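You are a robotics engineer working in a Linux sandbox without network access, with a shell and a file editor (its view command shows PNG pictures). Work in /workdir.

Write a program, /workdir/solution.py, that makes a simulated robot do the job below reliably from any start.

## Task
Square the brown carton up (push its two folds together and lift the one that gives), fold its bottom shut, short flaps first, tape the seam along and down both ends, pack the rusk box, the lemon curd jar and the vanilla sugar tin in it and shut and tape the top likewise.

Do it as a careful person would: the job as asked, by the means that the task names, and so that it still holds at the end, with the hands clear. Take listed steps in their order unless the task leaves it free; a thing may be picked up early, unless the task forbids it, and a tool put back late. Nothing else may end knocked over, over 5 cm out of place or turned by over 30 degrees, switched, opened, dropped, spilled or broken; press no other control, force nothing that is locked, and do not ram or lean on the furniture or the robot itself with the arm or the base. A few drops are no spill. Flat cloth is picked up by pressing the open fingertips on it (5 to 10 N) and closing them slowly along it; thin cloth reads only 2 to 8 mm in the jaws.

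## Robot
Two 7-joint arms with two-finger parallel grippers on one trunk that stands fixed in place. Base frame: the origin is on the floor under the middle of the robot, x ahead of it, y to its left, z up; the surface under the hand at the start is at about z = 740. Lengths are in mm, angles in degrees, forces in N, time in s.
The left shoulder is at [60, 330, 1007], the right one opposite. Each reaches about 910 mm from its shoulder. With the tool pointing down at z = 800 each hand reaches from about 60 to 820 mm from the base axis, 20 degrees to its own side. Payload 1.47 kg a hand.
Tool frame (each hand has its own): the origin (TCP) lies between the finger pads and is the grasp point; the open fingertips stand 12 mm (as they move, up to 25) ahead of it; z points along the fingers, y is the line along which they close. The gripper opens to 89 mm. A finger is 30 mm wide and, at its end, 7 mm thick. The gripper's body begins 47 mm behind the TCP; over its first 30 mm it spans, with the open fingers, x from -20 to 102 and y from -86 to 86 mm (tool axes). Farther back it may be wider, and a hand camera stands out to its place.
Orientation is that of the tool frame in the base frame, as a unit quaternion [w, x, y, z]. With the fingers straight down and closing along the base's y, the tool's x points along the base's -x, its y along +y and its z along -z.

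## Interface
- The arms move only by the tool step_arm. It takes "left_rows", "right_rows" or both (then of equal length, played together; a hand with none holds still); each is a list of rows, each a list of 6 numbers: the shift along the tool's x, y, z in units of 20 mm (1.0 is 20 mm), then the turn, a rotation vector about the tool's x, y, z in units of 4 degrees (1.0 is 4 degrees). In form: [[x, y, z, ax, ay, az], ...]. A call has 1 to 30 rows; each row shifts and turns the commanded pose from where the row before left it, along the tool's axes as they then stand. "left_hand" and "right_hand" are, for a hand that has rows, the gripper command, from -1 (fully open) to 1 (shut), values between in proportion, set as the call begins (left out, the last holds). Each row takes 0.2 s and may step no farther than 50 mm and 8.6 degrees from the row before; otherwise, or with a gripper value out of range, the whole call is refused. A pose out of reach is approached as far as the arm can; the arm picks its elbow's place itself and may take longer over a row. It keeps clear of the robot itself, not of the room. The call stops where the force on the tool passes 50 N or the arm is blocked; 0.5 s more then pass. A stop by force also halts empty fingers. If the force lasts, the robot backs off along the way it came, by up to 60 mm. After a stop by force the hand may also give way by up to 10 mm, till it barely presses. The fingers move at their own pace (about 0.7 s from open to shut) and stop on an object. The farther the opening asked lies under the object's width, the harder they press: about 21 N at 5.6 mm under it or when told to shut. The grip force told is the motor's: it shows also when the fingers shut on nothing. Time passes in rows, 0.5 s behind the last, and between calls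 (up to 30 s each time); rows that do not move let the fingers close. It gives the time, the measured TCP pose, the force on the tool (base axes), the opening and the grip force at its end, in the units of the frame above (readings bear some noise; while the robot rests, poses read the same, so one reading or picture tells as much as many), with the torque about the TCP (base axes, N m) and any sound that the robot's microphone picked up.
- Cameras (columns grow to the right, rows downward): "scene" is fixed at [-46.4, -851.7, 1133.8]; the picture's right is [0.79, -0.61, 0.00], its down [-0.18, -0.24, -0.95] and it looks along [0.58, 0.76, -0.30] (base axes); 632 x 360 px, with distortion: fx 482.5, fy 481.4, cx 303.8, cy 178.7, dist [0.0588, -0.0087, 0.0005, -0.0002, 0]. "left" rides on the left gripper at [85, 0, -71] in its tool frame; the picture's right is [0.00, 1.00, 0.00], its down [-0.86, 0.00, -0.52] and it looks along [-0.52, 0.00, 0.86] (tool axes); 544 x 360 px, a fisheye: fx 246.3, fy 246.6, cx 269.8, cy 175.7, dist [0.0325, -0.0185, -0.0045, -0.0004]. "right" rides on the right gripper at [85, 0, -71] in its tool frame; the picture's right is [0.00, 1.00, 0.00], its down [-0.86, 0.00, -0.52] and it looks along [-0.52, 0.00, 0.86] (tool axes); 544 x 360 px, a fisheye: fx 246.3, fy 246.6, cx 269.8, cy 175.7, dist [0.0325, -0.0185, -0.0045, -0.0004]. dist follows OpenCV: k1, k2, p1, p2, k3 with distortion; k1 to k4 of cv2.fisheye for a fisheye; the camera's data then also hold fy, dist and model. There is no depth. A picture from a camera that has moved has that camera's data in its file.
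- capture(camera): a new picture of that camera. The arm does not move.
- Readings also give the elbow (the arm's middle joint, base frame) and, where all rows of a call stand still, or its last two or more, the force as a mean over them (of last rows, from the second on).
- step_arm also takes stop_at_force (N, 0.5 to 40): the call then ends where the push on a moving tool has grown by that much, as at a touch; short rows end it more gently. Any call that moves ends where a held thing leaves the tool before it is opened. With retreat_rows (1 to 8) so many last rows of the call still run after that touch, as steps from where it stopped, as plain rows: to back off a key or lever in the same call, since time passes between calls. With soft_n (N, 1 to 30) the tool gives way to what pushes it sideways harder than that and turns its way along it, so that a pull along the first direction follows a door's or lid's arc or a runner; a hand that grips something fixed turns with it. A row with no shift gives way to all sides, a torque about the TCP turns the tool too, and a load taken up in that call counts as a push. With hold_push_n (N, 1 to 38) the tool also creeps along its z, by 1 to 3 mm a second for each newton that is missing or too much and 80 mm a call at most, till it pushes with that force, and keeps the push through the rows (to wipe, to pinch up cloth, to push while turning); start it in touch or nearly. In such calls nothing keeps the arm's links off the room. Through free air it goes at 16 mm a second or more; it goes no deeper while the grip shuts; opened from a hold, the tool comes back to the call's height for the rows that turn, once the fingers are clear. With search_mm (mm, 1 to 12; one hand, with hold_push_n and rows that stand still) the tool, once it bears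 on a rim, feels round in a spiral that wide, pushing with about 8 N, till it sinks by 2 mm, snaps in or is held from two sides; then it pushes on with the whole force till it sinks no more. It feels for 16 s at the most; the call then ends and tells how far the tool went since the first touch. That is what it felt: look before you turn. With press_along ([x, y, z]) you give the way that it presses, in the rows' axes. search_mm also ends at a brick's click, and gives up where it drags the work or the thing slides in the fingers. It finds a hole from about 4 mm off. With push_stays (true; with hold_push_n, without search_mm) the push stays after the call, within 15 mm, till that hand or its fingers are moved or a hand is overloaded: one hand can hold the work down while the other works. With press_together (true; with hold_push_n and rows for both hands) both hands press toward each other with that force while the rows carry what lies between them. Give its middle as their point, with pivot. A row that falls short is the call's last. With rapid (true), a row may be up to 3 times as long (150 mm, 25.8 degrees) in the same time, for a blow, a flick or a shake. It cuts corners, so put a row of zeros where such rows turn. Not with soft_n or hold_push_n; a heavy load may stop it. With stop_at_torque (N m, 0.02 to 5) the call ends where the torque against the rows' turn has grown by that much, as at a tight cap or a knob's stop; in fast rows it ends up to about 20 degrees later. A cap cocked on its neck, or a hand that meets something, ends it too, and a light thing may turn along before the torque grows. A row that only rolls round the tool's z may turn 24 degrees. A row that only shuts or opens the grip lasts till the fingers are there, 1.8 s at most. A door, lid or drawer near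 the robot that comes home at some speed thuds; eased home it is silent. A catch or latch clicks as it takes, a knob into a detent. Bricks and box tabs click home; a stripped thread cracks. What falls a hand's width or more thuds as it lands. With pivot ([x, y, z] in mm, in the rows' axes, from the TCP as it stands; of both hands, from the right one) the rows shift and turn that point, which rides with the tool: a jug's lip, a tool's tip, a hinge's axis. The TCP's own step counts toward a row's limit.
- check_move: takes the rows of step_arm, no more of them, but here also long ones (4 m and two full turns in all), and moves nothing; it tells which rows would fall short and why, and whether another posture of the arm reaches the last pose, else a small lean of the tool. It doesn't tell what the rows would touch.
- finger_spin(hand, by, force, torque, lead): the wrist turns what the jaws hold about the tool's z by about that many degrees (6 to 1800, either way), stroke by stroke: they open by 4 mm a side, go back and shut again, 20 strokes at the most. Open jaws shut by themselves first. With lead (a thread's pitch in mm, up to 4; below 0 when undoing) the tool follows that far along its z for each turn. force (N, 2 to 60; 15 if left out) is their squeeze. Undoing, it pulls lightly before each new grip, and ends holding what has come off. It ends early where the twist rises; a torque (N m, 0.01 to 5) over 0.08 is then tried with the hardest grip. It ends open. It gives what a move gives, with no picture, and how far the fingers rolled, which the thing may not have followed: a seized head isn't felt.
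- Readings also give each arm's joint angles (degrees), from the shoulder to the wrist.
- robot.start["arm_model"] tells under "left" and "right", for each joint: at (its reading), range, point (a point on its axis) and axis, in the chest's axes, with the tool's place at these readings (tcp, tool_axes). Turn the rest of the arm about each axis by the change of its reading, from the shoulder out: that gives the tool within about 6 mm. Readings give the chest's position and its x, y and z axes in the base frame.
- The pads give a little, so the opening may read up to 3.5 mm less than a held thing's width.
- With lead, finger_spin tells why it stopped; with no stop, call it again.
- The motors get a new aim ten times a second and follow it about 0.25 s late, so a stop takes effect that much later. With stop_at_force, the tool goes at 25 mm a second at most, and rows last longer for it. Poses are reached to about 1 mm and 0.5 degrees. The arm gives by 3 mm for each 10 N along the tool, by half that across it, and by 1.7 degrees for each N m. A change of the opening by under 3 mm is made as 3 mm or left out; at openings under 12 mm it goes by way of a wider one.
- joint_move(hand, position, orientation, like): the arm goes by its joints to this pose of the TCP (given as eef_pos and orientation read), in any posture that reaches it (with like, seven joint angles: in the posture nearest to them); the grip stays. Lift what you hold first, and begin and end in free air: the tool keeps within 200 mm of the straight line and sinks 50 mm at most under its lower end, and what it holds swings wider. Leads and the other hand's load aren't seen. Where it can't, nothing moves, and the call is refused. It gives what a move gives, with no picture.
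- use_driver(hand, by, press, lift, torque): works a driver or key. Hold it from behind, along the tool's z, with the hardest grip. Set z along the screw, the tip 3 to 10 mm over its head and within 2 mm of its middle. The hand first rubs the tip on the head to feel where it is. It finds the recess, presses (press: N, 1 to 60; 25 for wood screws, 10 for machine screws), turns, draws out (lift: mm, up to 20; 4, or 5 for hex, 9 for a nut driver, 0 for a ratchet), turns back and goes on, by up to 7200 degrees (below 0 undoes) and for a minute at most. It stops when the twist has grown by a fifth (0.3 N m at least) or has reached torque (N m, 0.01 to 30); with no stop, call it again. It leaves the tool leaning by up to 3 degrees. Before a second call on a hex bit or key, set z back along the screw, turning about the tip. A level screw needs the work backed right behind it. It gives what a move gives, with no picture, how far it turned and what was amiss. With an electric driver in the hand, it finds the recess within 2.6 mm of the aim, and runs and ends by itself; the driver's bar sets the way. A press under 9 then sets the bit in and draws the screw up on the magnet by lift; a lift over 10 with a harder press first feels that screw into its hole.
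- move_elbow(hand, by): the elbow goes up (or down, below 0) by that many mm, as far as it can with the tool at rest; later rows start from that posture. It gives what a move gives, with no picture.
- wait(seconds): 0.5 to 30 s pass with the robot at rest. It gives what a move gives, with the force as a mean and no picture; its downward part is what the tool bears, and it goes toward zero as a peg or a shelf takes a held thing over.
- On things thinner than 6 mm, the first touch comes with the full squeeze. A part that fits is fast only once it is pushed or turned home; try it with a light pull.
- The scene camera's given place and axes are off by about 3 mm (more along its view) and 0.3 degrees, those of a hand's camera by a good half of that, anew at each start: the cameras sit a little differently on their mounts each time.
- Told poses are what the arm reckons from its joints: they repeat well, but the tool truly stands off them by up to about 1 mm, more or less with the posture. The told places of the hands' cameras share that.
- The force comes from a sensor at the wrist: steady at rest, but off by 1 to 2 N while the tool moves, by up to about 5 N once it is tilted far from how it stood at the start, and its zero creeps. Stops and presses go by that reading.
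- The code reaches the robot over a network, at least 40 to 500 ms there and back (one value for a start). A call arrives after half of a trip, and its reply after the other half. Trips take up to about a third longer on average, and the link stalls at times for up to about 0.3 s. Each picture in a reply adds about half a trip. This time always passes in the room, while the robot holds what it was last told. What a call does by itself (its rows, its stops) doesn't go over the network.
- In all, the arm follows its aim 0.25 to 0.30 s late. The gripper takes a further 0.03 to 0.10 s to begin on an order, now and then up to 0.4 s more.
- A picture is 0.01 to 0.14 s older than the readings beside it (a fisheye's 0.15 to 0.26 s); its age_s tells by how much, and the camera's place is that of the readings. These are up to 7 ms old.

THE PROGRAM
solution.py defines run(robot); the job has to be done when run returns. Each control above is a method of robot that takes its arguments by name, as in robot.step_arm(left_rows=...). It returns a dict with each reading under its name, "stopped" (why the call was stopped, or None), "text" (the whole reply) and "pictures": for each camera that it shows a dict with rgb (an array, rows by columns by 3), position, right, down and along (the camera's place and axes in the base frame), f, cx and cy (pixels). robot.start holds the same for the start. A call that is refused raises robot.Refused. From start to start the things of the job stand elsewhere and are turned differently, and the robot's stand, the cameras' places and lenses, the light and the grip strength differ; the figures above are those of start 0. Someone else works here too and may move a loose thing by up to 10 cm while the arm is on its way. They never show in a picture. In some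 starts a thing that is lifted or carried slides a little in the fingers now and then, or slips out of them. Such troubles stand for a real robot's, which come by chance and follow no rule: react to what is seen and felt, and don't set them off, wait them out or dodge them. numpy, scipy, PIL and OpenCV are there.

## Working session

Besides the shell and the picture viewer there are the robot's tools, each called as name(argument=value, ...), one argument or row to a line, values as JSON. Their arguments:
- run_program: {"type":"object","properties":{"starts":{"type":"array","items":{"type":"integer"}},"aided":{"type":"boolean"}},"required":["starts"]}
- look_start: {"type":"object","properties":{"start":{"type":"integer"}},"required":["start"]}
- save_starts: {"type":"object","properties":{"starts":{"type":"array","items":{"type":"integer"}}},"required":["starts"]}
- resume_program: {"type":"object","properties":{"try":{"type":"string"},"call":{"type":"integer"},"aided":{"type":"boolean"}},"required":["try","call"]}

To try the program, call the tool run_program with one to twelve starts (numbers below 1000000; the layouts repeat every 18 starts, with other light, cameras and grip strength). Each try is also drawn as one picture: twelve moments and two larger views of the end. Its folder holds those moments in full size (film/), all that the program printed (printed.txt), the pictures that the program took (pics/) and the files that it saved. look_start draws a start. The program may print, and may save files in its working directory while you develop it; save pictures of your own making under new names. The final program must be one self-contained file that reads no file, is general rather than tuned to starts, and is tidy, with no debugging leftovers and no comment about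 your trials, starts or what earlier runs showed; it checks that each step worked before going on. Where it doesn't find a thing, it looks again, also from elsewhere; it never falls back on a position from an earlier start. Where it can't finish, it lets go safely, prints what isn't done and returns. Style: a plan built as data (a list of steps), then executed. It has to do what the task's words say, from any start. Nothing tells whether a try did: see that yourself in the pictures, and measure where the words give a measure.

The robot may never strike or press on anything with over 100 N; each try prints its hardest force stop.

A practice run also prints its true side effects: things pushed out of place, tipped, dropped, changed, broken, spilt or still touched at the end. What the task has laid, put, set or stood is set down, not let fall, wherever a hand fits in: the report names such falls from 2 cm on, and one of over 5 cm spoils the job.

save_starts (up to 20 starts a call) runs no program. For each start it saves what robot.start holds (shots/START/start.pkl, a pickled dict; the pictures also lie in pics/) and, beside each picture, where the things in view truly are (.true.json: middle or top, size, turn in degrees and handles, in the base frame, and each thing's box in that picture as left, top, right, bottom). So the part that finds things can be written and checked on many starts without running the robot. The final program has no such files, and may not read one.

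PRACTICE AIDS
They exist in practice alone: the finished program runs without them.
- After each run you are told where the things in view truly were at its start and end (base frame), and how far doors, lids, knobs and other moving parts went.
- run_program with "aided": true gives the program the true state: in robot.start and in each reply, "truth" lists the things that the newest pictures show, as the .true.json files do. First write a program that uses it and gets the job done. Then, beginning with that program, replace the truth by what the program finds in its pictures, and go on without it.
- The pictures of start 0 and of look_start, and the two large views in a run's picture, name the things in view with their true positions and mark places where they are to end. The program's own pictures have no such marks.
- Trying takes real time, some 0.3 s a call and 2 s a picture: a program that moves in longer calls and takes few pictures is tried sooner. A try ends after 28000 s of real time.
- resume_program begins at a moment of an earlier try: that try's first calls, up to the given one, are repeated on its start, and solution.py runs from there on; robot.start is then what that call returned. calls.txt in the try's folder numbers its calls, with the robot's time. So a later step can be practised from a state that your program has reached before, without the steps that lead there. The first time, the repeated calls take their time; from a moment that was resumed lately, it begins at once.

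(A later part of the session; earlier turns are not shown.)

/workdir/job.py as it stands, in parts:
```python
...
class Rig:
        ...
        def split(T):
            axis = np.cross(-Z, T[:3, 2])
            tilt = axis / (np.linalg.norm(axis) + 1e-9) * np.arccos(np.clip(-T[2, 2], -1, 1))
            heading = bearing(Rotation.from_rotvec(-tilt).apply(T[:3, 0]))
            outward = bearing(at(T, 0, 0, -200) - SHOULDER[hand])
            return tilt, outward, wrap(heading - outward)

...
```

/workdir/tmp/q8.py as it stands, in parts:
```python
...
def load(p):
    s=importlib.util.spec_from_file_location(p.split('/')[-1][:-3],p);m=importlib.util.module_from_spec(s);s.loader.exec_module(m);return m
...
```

View /workdir/tmp/v.png

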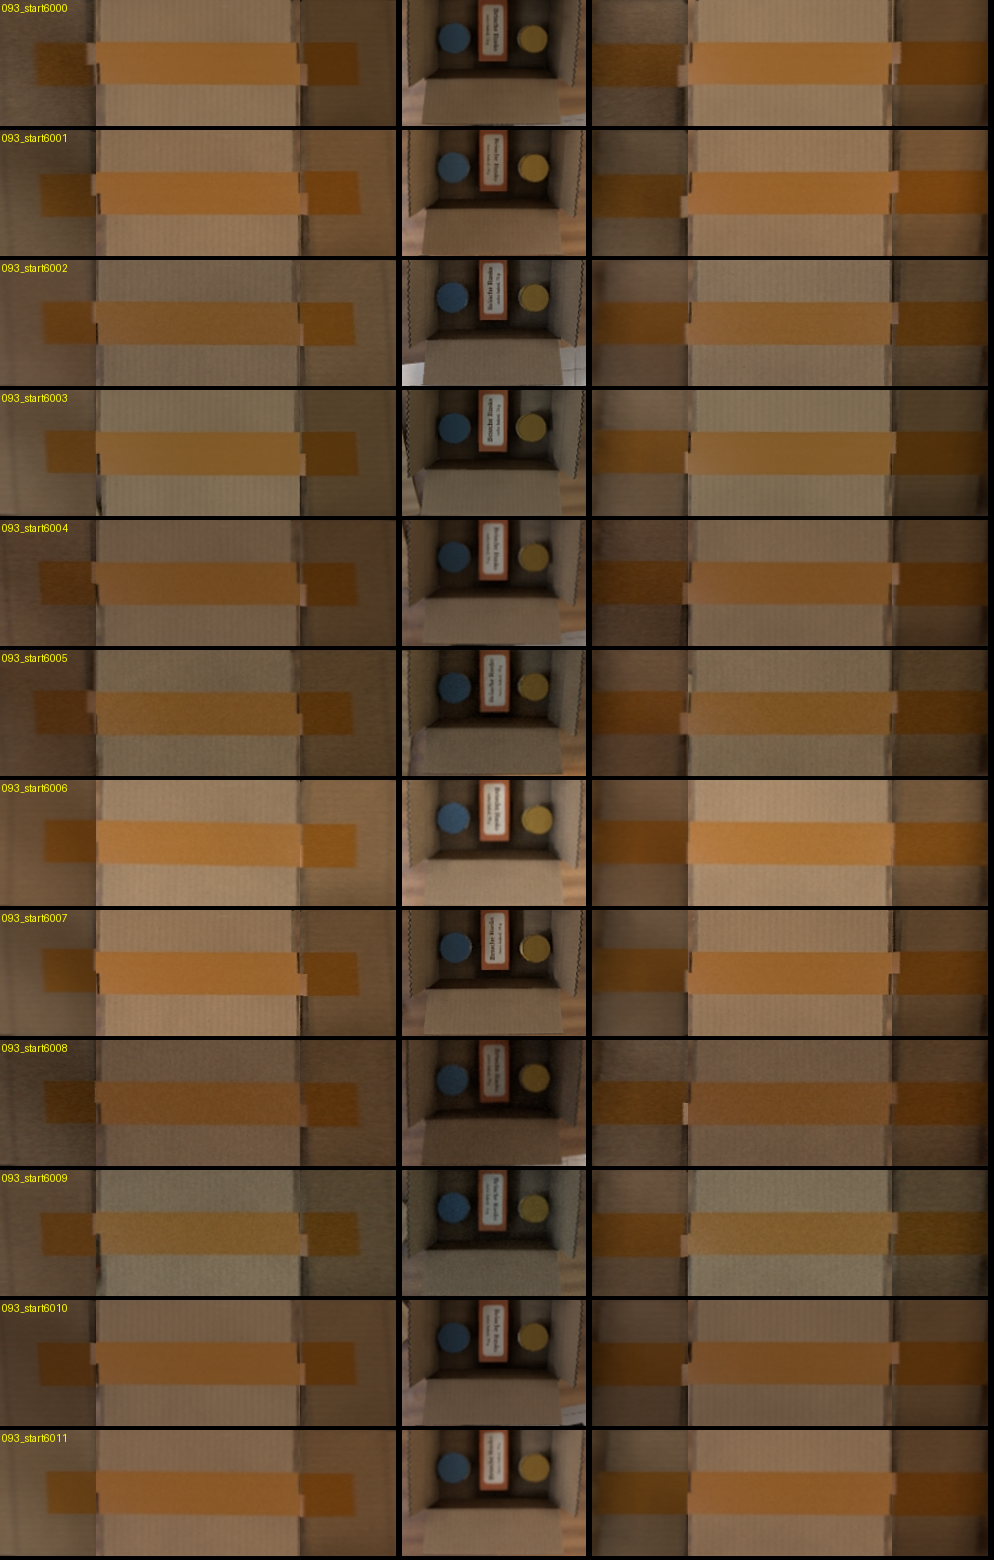

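View /workdir/runs/093_start6006/film.png

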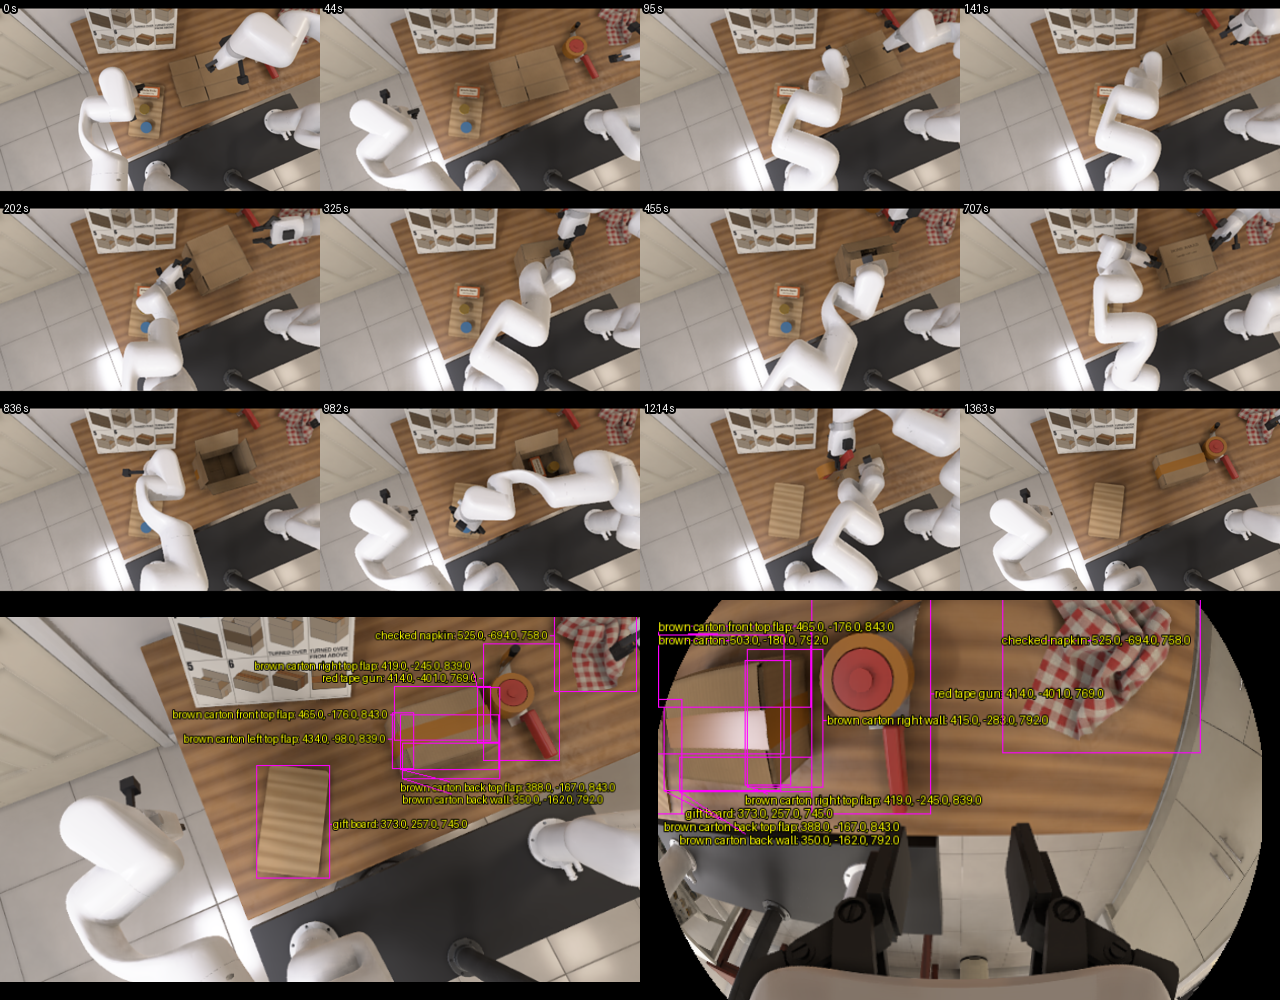

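```bash
cd /workdir && cat lg.sh; cat tmp/pp.py; for s in 6003 6006 6009; do echo == $s; head -3 runs/093_start$s/calls.txt | cut -c1-260; grep -n -i -E "thud|left the|slip|lost|leav|stopped|crack" runs/093_start$s/calls.txt | cut -c1-220 | head -30; done
```

```text
#!/bin/bash
# lg.sh run_start K0 K1 [q] : log of executed steps k0..k1
f=$(ls -d /workdir/runs/$1*|head -1)/log.txt
if [ -n "$4" ]; then sed -n "/== step [0-9]* k$2 /,/== step [0-9]* k$3 /p" $f | sed 's/  */ /g; s/\[ /[/g' | cut -c1-200; else sed -n "/== step [0-9]* k$2 /,/== step [0-9]* k$3 /p" $f | sed 's/q\[[^]]*\]//g; s/stopped in row/S/; s/\.0,/,/g; s/  */ /g; s/\[ /[/g; s/ t[0-9]* step/ s/' | cut -c1-150; fi
import sys
from PIL import Image,ImageDraw
def pp(run,ns,cols=4,w=408):
    h=w*360//544;o=Image.new('RGB',(w*cols,h*((len(ns)+cols-1)//cols)))
    for k,n in enumerate(ns):
        n=n if '_' in str(n) else f'{int(n):03d}_right'
        im=Image.open(f'/workdir/runs/{run}/pics/{n}.png').convert('RGB').resize((w,h));ImageDraw.Draw(im).text((4,4),n,fill='yellow');o.paste(im,(k%cols*w,k//cols*h))
    o.save('/workdir/tmp/v.png')
pp(sys.argv[1],sys.argv[2:])
== 6003
1 5.8 s step_arm
2 7.0 s wait
3 7.1 s capture
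== 6006
1 5.8 s step_arm
2 7.3 s wait
3 7.8 s capture
== 6009
1 5.7 s step_arm
2 6.7 s wait
3 6.8 s capture
```

```bash
cd /workdir && python - <<'E'
import glob,json
for s in (6003,6006,6009):
    print(s, '; '.join(f"{f.split('/')[-1][:-5]} {[round(v) for v in json.load(open(f))['position']]}" for f in sorted(glob.glob(f'runs/093_start{s}/pics/*.json')) if 'scene' not in f))
E
```

```text
6003 000_left [303, 58, 1131]; 000_right [313, -236, 1140]; 004_left [440, 130, 1170]; 007_left [440, 130, 1170]; 009_left [440, 130, 1170]; 013_right [450, -329, 1170]; 016_right [450, -329, 1170]; 022_right [335, -593, 1082]; 027_right [406, -581, 901]; 039_right [395, -246, 1131]; 052_right [450, -288, 1130]; 088_right [449, -203, 1236]; 091_right [452, -228, 1236]; 108_right [427, -208, 1283]; 111_right [427, -208, 1283]; 123_right [428, -208, 1283]; 126_right [428, -208, 1283]; 146_right [427, -278, 1219]; 151_right [654, -612, 1080]; 161_right [652, -610, 879]; 165_right [552, -499, 1170]; 170_right [573, -104, 1054]; 197_right [484, -462, 1117]; 208_right [432, -220, 1220]; 212_left [504, 44, 1118]; 214_right [364, -476, 1119]; 218_right [434, -216, 1220]; 235_right [432, -215, 1197]; 238_right [432, -215, 1197]; 252_right [427, -206, 1210]; 256_right [427, -206, 1210]; 269_right [427, -203, 1219]; 272_right [427, -203, 1219]; 278_left [477, 67, 1091]; 283_left [485, -2, 966]; 297_right [427, -202, 1219]; 300_right [427, -202, 1219]; 305_left [391, 73, 1097]; 311_right [462, 147, 919]; 323_right [425, -202, 1219]; 326_right [425, -202, 1219]; 332_left [301, 48, 1090]; 338_right [389, -7, 919]; 349_right [426, -201, 1219]; 355_left [344, -15, 1089]; 359_left [302, 29, 1090]; 366_right [405, 57, 922]; 384_right [426, -204, 1218]; 386_right [426, -204, 1218]; 398_right [426, -201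, 1209]; 401_right [426, -201, 1209]; 411_right [426, -203, 1210]; 414_right [426, -203, 1210]; 433_right [426, -271, 1146]; 439_right [653, -613, 1082]; 445_right [647, -613, 879]; 449_right [585, -473, 1099]; 453_right [555, -78, 980]; 477_right [510, -443, 1037]; 488_right [429, -209, 1146]; 491_left [464, 61, 1046]; 493_right [399, -475, 1047]; 497_right [654, -614, 1082]; 502_right [723, -604, 901]
6006 000_left [340, 318, 1075]; 000_right [302, -66, 1142]; 004_left [440, 130, 1171]; 007_left [440, 130, 1171]; 009_left [440, 130, 1171]; 014_left [294, 292, 1090]; 019_right [450, -330, 1170]; 022_right [450, -330, 1170]; 027_right [371, -416, 1084]; 033_right [442, -419, 902]; 045_right [414, -113, 1130]; 058_right [451, -204, 1130]; 095_right [453, -121, 1236]; 098_right [458, -147, 1237]; 113_right [426, -169, 1283]; 115_right [426, -170, 1283]; 127_right [427, -170, 1283]; 130_right [427, -170, 1283]; 151_right [432, -245, 1220]; 155_right [654, -451, 1083]; 162_right [653, -449, 879]; 171_right [436, -181, 1281]; 175_right [451, -330, 1170]; 179_right [547, -535, 1084]; 183_right [627, -488, 1084]; 187_right [624, -488, 1143]; 192_right [690, -460, 902]; 201_right [438, -182, 1280]; 210_right [431, -251, 1219]; 215_right [654, -452, 1084]; 221_right [654, -451, 879]; 226_right [571, -463, 1168]; 228_right [571, -463, 1168]; 236_right [654, -452, 1083]; 243_right [654, -451, 879]; 247_right [571, -465, 1170]; 252_right [578, -70, 1050]; 277_right [498, -425, 1107]; 288_right [441, -187, 1218]; 293_left [498, 83, 1120]; 295_right [393, -446, 1120]; 299_right [446, -182, 1218]; 314_right [432, -176, 1197]; 317_right [432, -176, 1197]; 331_right [427, -172, 1211]; 334_right [427, -172, 1211]; 347_right [430, -171, 1219]; 350_right [430, -171, 1219]; 355_left [454, 213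, 1091]; 360_left [485, 272, 968]; 374_right [428, -168, 1219]; 377_right [428, -168, 1219]; 383_left [384, 263, 1097]; 388_right [409, 162, 921]; 403_right [428, -166, 1218]; 405_right [428, -166, 1218]; 410_left [294, 294, 1091]; 416_right [347, 201, 920]; 428_right [426, -170, 1219]; 430_right [426, -170, 1219]; 442_right [427, -168, 1209]; 444_right [427, -168, 1209]; 455_right [430, -169, 1210]; 457_right [430, -169, 1210]; 475_right [429, -240, 1146]; 479_right [654, -451, 1084]; 485_right [653, -452, 879]; 489_right [589, -430, 1099]; 494_right [549, -38, 977]; 518_right [511, -401, 1037]; 528_right [426, -170, 1145]; 532_left [455, 98, 1047]; 534_right [404, -439, 1046]; 538_right [655, -452, 1082]; 542_right [724, -444, 902]
6009 000_left [305, 38, 1154]; 000_right [339, -326, 1094]; 004_left [442, 129, 1170]; 006_left [442, 129, 1170]; 008_left [442, 129, 1170]; 012_right [451, -330, 1170]; 015_right [451, -330, 1170]; 021_right [337, -619, 1083]; 026_right [335, -630, 1083]; 031_right [404, -618, 901]; 042_right [403, -304, 1130]; 054_right [450, -318, 1129]; 091_right [451, -232, 1236]; 094_right [449, -262, 1236]; 110_right [428, -211, 1283]; 114_right [428, -211, 1283]; 126_right [433, -211, 1283]; 129_right [433, -211, 1283]; 150_right [435, -277, 1220]; 156_right [654, -649, 1082]; 163_right [653, -646, 879]; 167_right [566, -491, 1171]; 172_right [582, -100, 1060]; 199_right [500, -456, 1117]; 210_right [440, -215, 1221]; 214_left [497, 58, 1120]; 216_right [384, -470, 1120]; 221_right [440, -208, 1219]; 235_right [430, -215, 1198]; 237_right [430, -214, 1198]; 254_right [427, -210, 1210]; 257_right [427, -210, 1210]; 270_right [430, -207, 1219]; 274_right [423, -206, 1220]; 281_left [392, 34, 1089]; 285_left [440, -14, 967]; 299_right [423, -205, 1219];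 301_right [423, -205, 1219]; 306_left [467, 88, 1095]; 313_right [412, 179, 919]; 322_right [422, -206, 1220]; 328_left [464, 93, 1098]; 333_left [419, 52, 1096]; 339_right [492, 125, 924]; 357_right [422, -207, 1219]; 359_right [422, -207, 1219]; 365_left [519, 162, 1090]; 370_right [516, 55, 921]; 383_right [422, -206, 1220]; 385_right [422, -206, 1220]; 397_right [423, -207, 1209]; 400_right [423, -207, 1209]; 410_right [428, -208, 1210]; 414_right [428, -208, 1210]; 431_right [426, -276, 1146]; 436_right [654, -649, 1085]; 442_right [651, -650, 879]; 446_right [584, -469, 1098]; 450_right [548, -76, 978]; 476_right [509, -438, 1036]; 486_right [422, -207, 1145]; 490_left [452, 60, 1047]; 492_right [399, -477, 1046]; 496_right [653, -650, 1084]; 501_right [724, -643, 900]
```

```bash
cd /workdir && python - <<'E'
from PIL import Image, ImageDraw
sets=[(6003,['332_left','338_right','355_left','384_right']),(6006,['162_right','171_right','175_right','187_right']),(6006,['192_right','221_right','228_right','247_right']),(6009,['306_left','313_right','333_left','383_right'])]
w,h=340,225
o=Image.new('RGB',(4*w,len(sets)*h))
for r,(s,ns) in enumerate(sets):
    for c,n in enumerate(ns):
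        im=Image.open(f'runs/093_start{s}/pics/{n}.png').convert('RGB').resize((w,h));ImageDraw.Draw(im).text((4,4),f'{s} {n}',fill='yellow');o.paste(im,(c*w,r*h))
o.save('tmp/v2.png')
E
grep -n "def fetch_gun" -A48 solution.py | head -120
```

```text
(no output)
```

View /workdir/tmp/v2.png

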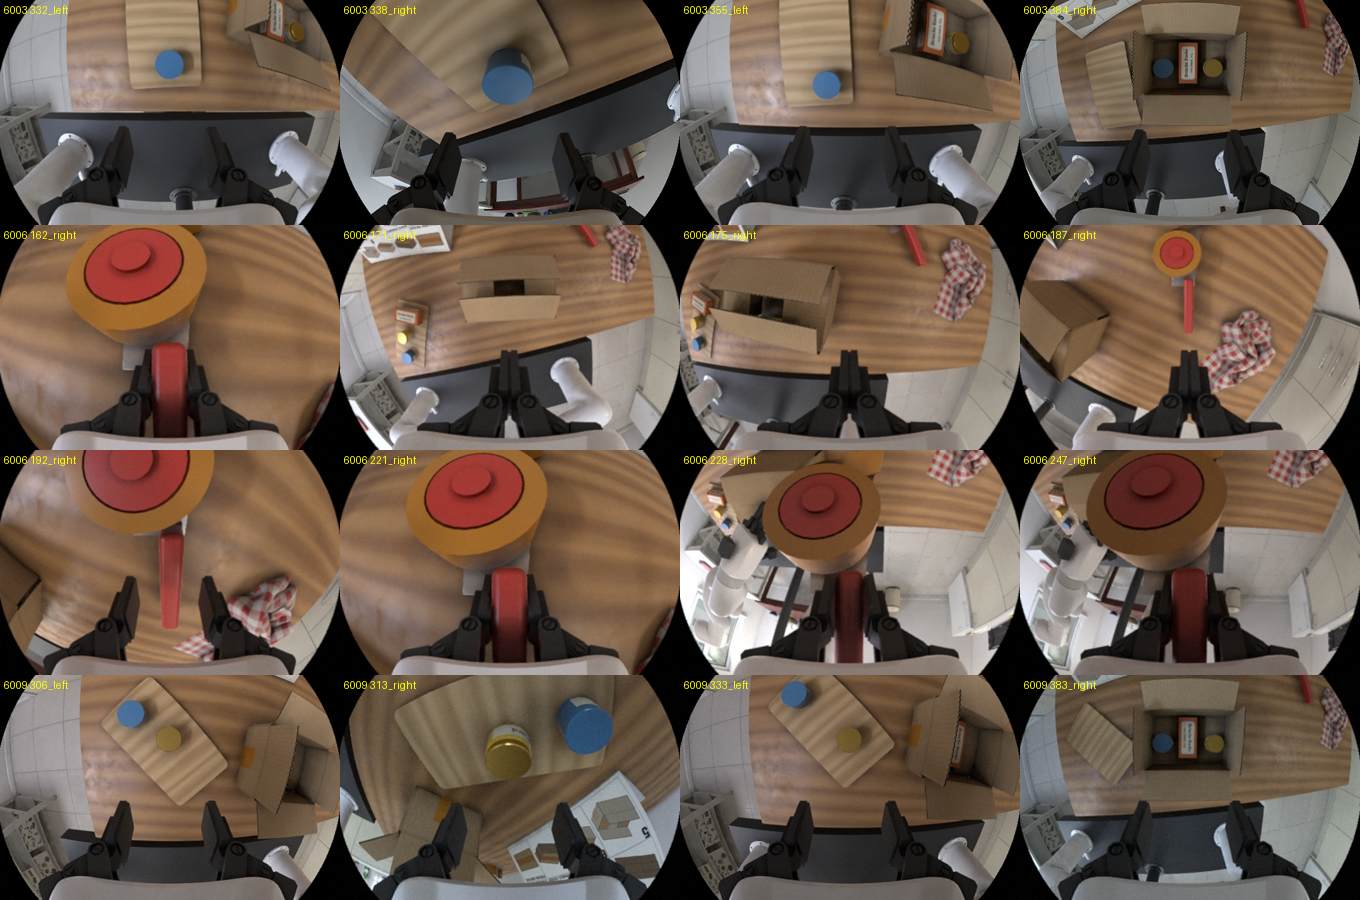

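```bash
cd /workdir && python - <<'E'
import glob,json
for s in range(6000,6012):
    P=[(f.split('/')[-1][:-5],json.load(open(f))['position']) for f in sorted(glob.glob(f'runs/093_start{s}/pics/*.json')) if 'scene' not in f]
    grips=[n for n,p in P if 'right' in n and 872<p[2]<886]
    goods=[n for n,p in P if ('right' in n and 914<p[2]<930) or ('left' in n and 955<p[2]<975)]
    print(s,len(P),'gun grips for taping:',len(grips),'close looks at goods:',len(goods))
E
cmp solution.py runs/093_start6011/solution.py && echo "same file as tested"
grep -n -E "^(import|from) " solution.py
echo "-- file access / truth / trial words:"; grep -n -i -E "open\(|imread|imwrite|pickle|np\.load|\.save\(|truth|trial|earlier run|start [0-9]|debug|TODO" solution.py
echo "-- prints:"; grep -n "print(" solution.py
sed -n '/^PLAN/,$p' solution.py
```

```text
6000 60 gun grips for taping: 2 close looks at goods: 1
6001 61 gun grips for taping: 2 close looks at goods: 1
6002 62 gun grips for taping: 2 close looks at goods: 2
6003 64 gun grips for taping: 2 close looks at goods: 4
6004 60 gun grips for taping: 2 close looks at goods: 3
6005 60 gun grips for taping: 2 close looks at goods: 3
6006 75 gun grips for taping: 4 close looks at goods: 3
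6007 61 gun grips for taping: 2 close looks at goods: 2
6008 60 gun grips for taping: 2 close looks at goods: 1
6009 65 gun grips for taping: 2 close looks at goods: 4
6010 62 gun grips for taping: 2 close looks at goods: 2
6011 60 gun grips for taping: 2 close looks at goods: 3
same file as tested
7:import collections
8:import contextlib
9:import functools
10:import itertools
11:import re
13:import cv2
14:import numpy as np
15:from scipy import ndimage
16:from scipy.spatial.transform import Rotation
-- file access / truth / trial words:
1061:        def push_open():
1079:            push_open()
-- prints:
1517:            print(f'Could not {step.what}: {trouble}.')
1525:                    print(f'While letting go: {further}.')
1535:        print('Not done: ' + '; '.join(step.what for step in undone) + '.')
1537:        print('The carton is packed, shut and taped.')
PLAN = [
    Step('find the things', Job.survey),
    Step('move the tape gun out of the way', Job.park_gun),
    Step('slide the flat carton to where there is room', Job.slide_flat),
    Step('square the carton up', Job.square_up, fallback=(-1,)),
    Step('stand the carton bottom up', Job.roll,
         ('squared', 'open', ON_FLAPS, (0, 0), (0, 38), (26, 52), (32, 45))),
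    *shut_and_tape('bottom', 145, (0,)),
    Step('lay the carton on its side', Job.roll,
         ('shut', 'on its side', FACE, (40, -10), (-38, 0), (36, 47), (32, 20))),
    Step('stand the carton on its bottom', Job.roll,
         ('on its side', 'open', ON_BOTTOM, (0, 0), (-29, 38), (49, 50), (38, 50))),
    Step('spread the long top flaps', Job.spread_long_flaps),
    *[Step(f'pack the {name}', Job.pack, (name,)) for name in GOODS],
    Step('raise the long top flaps', Job.raise_long_flaps),
    *shut_and_tape('top', 122, (-1, 0)),
    Step('put the tape gun back', Job.return_gun),
    Step('take the hands clear', Job.withdraw, HANDS)]


def execute(job, plan, refusal, index=0):
    """Works through the steps. Returns those that are left undone."""
    failures = collections.Counter()
    while index < len(plan):
        step = plan[index]
        try:
            step.action(job, *step.arguments)
            index += 1
        except (Trouble, refusal) as trouble:
            print(f'Could not {step.what}: {trouble}.')
            onward = step.fallback[failures[index] % len(step.fallback)]
            failures[index] += 1
            for _ in range(3):
                try:
                    job.let_go()
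                    break
                except (Trouble, refusal) as further:
                    print(f'While letting go: {further}.')
            if failures[index] >= TRIES:
                return plan[index:]
            index += onward
    return []


def run(robot):
    undone = execute(Job(robot), PLAN, robot.Refused)
    if undone:
        print('Not done: ' + '; '.join(step.what for step in undone) + '.')
    else:
        print('The carton is packed, shut and taped.')
```

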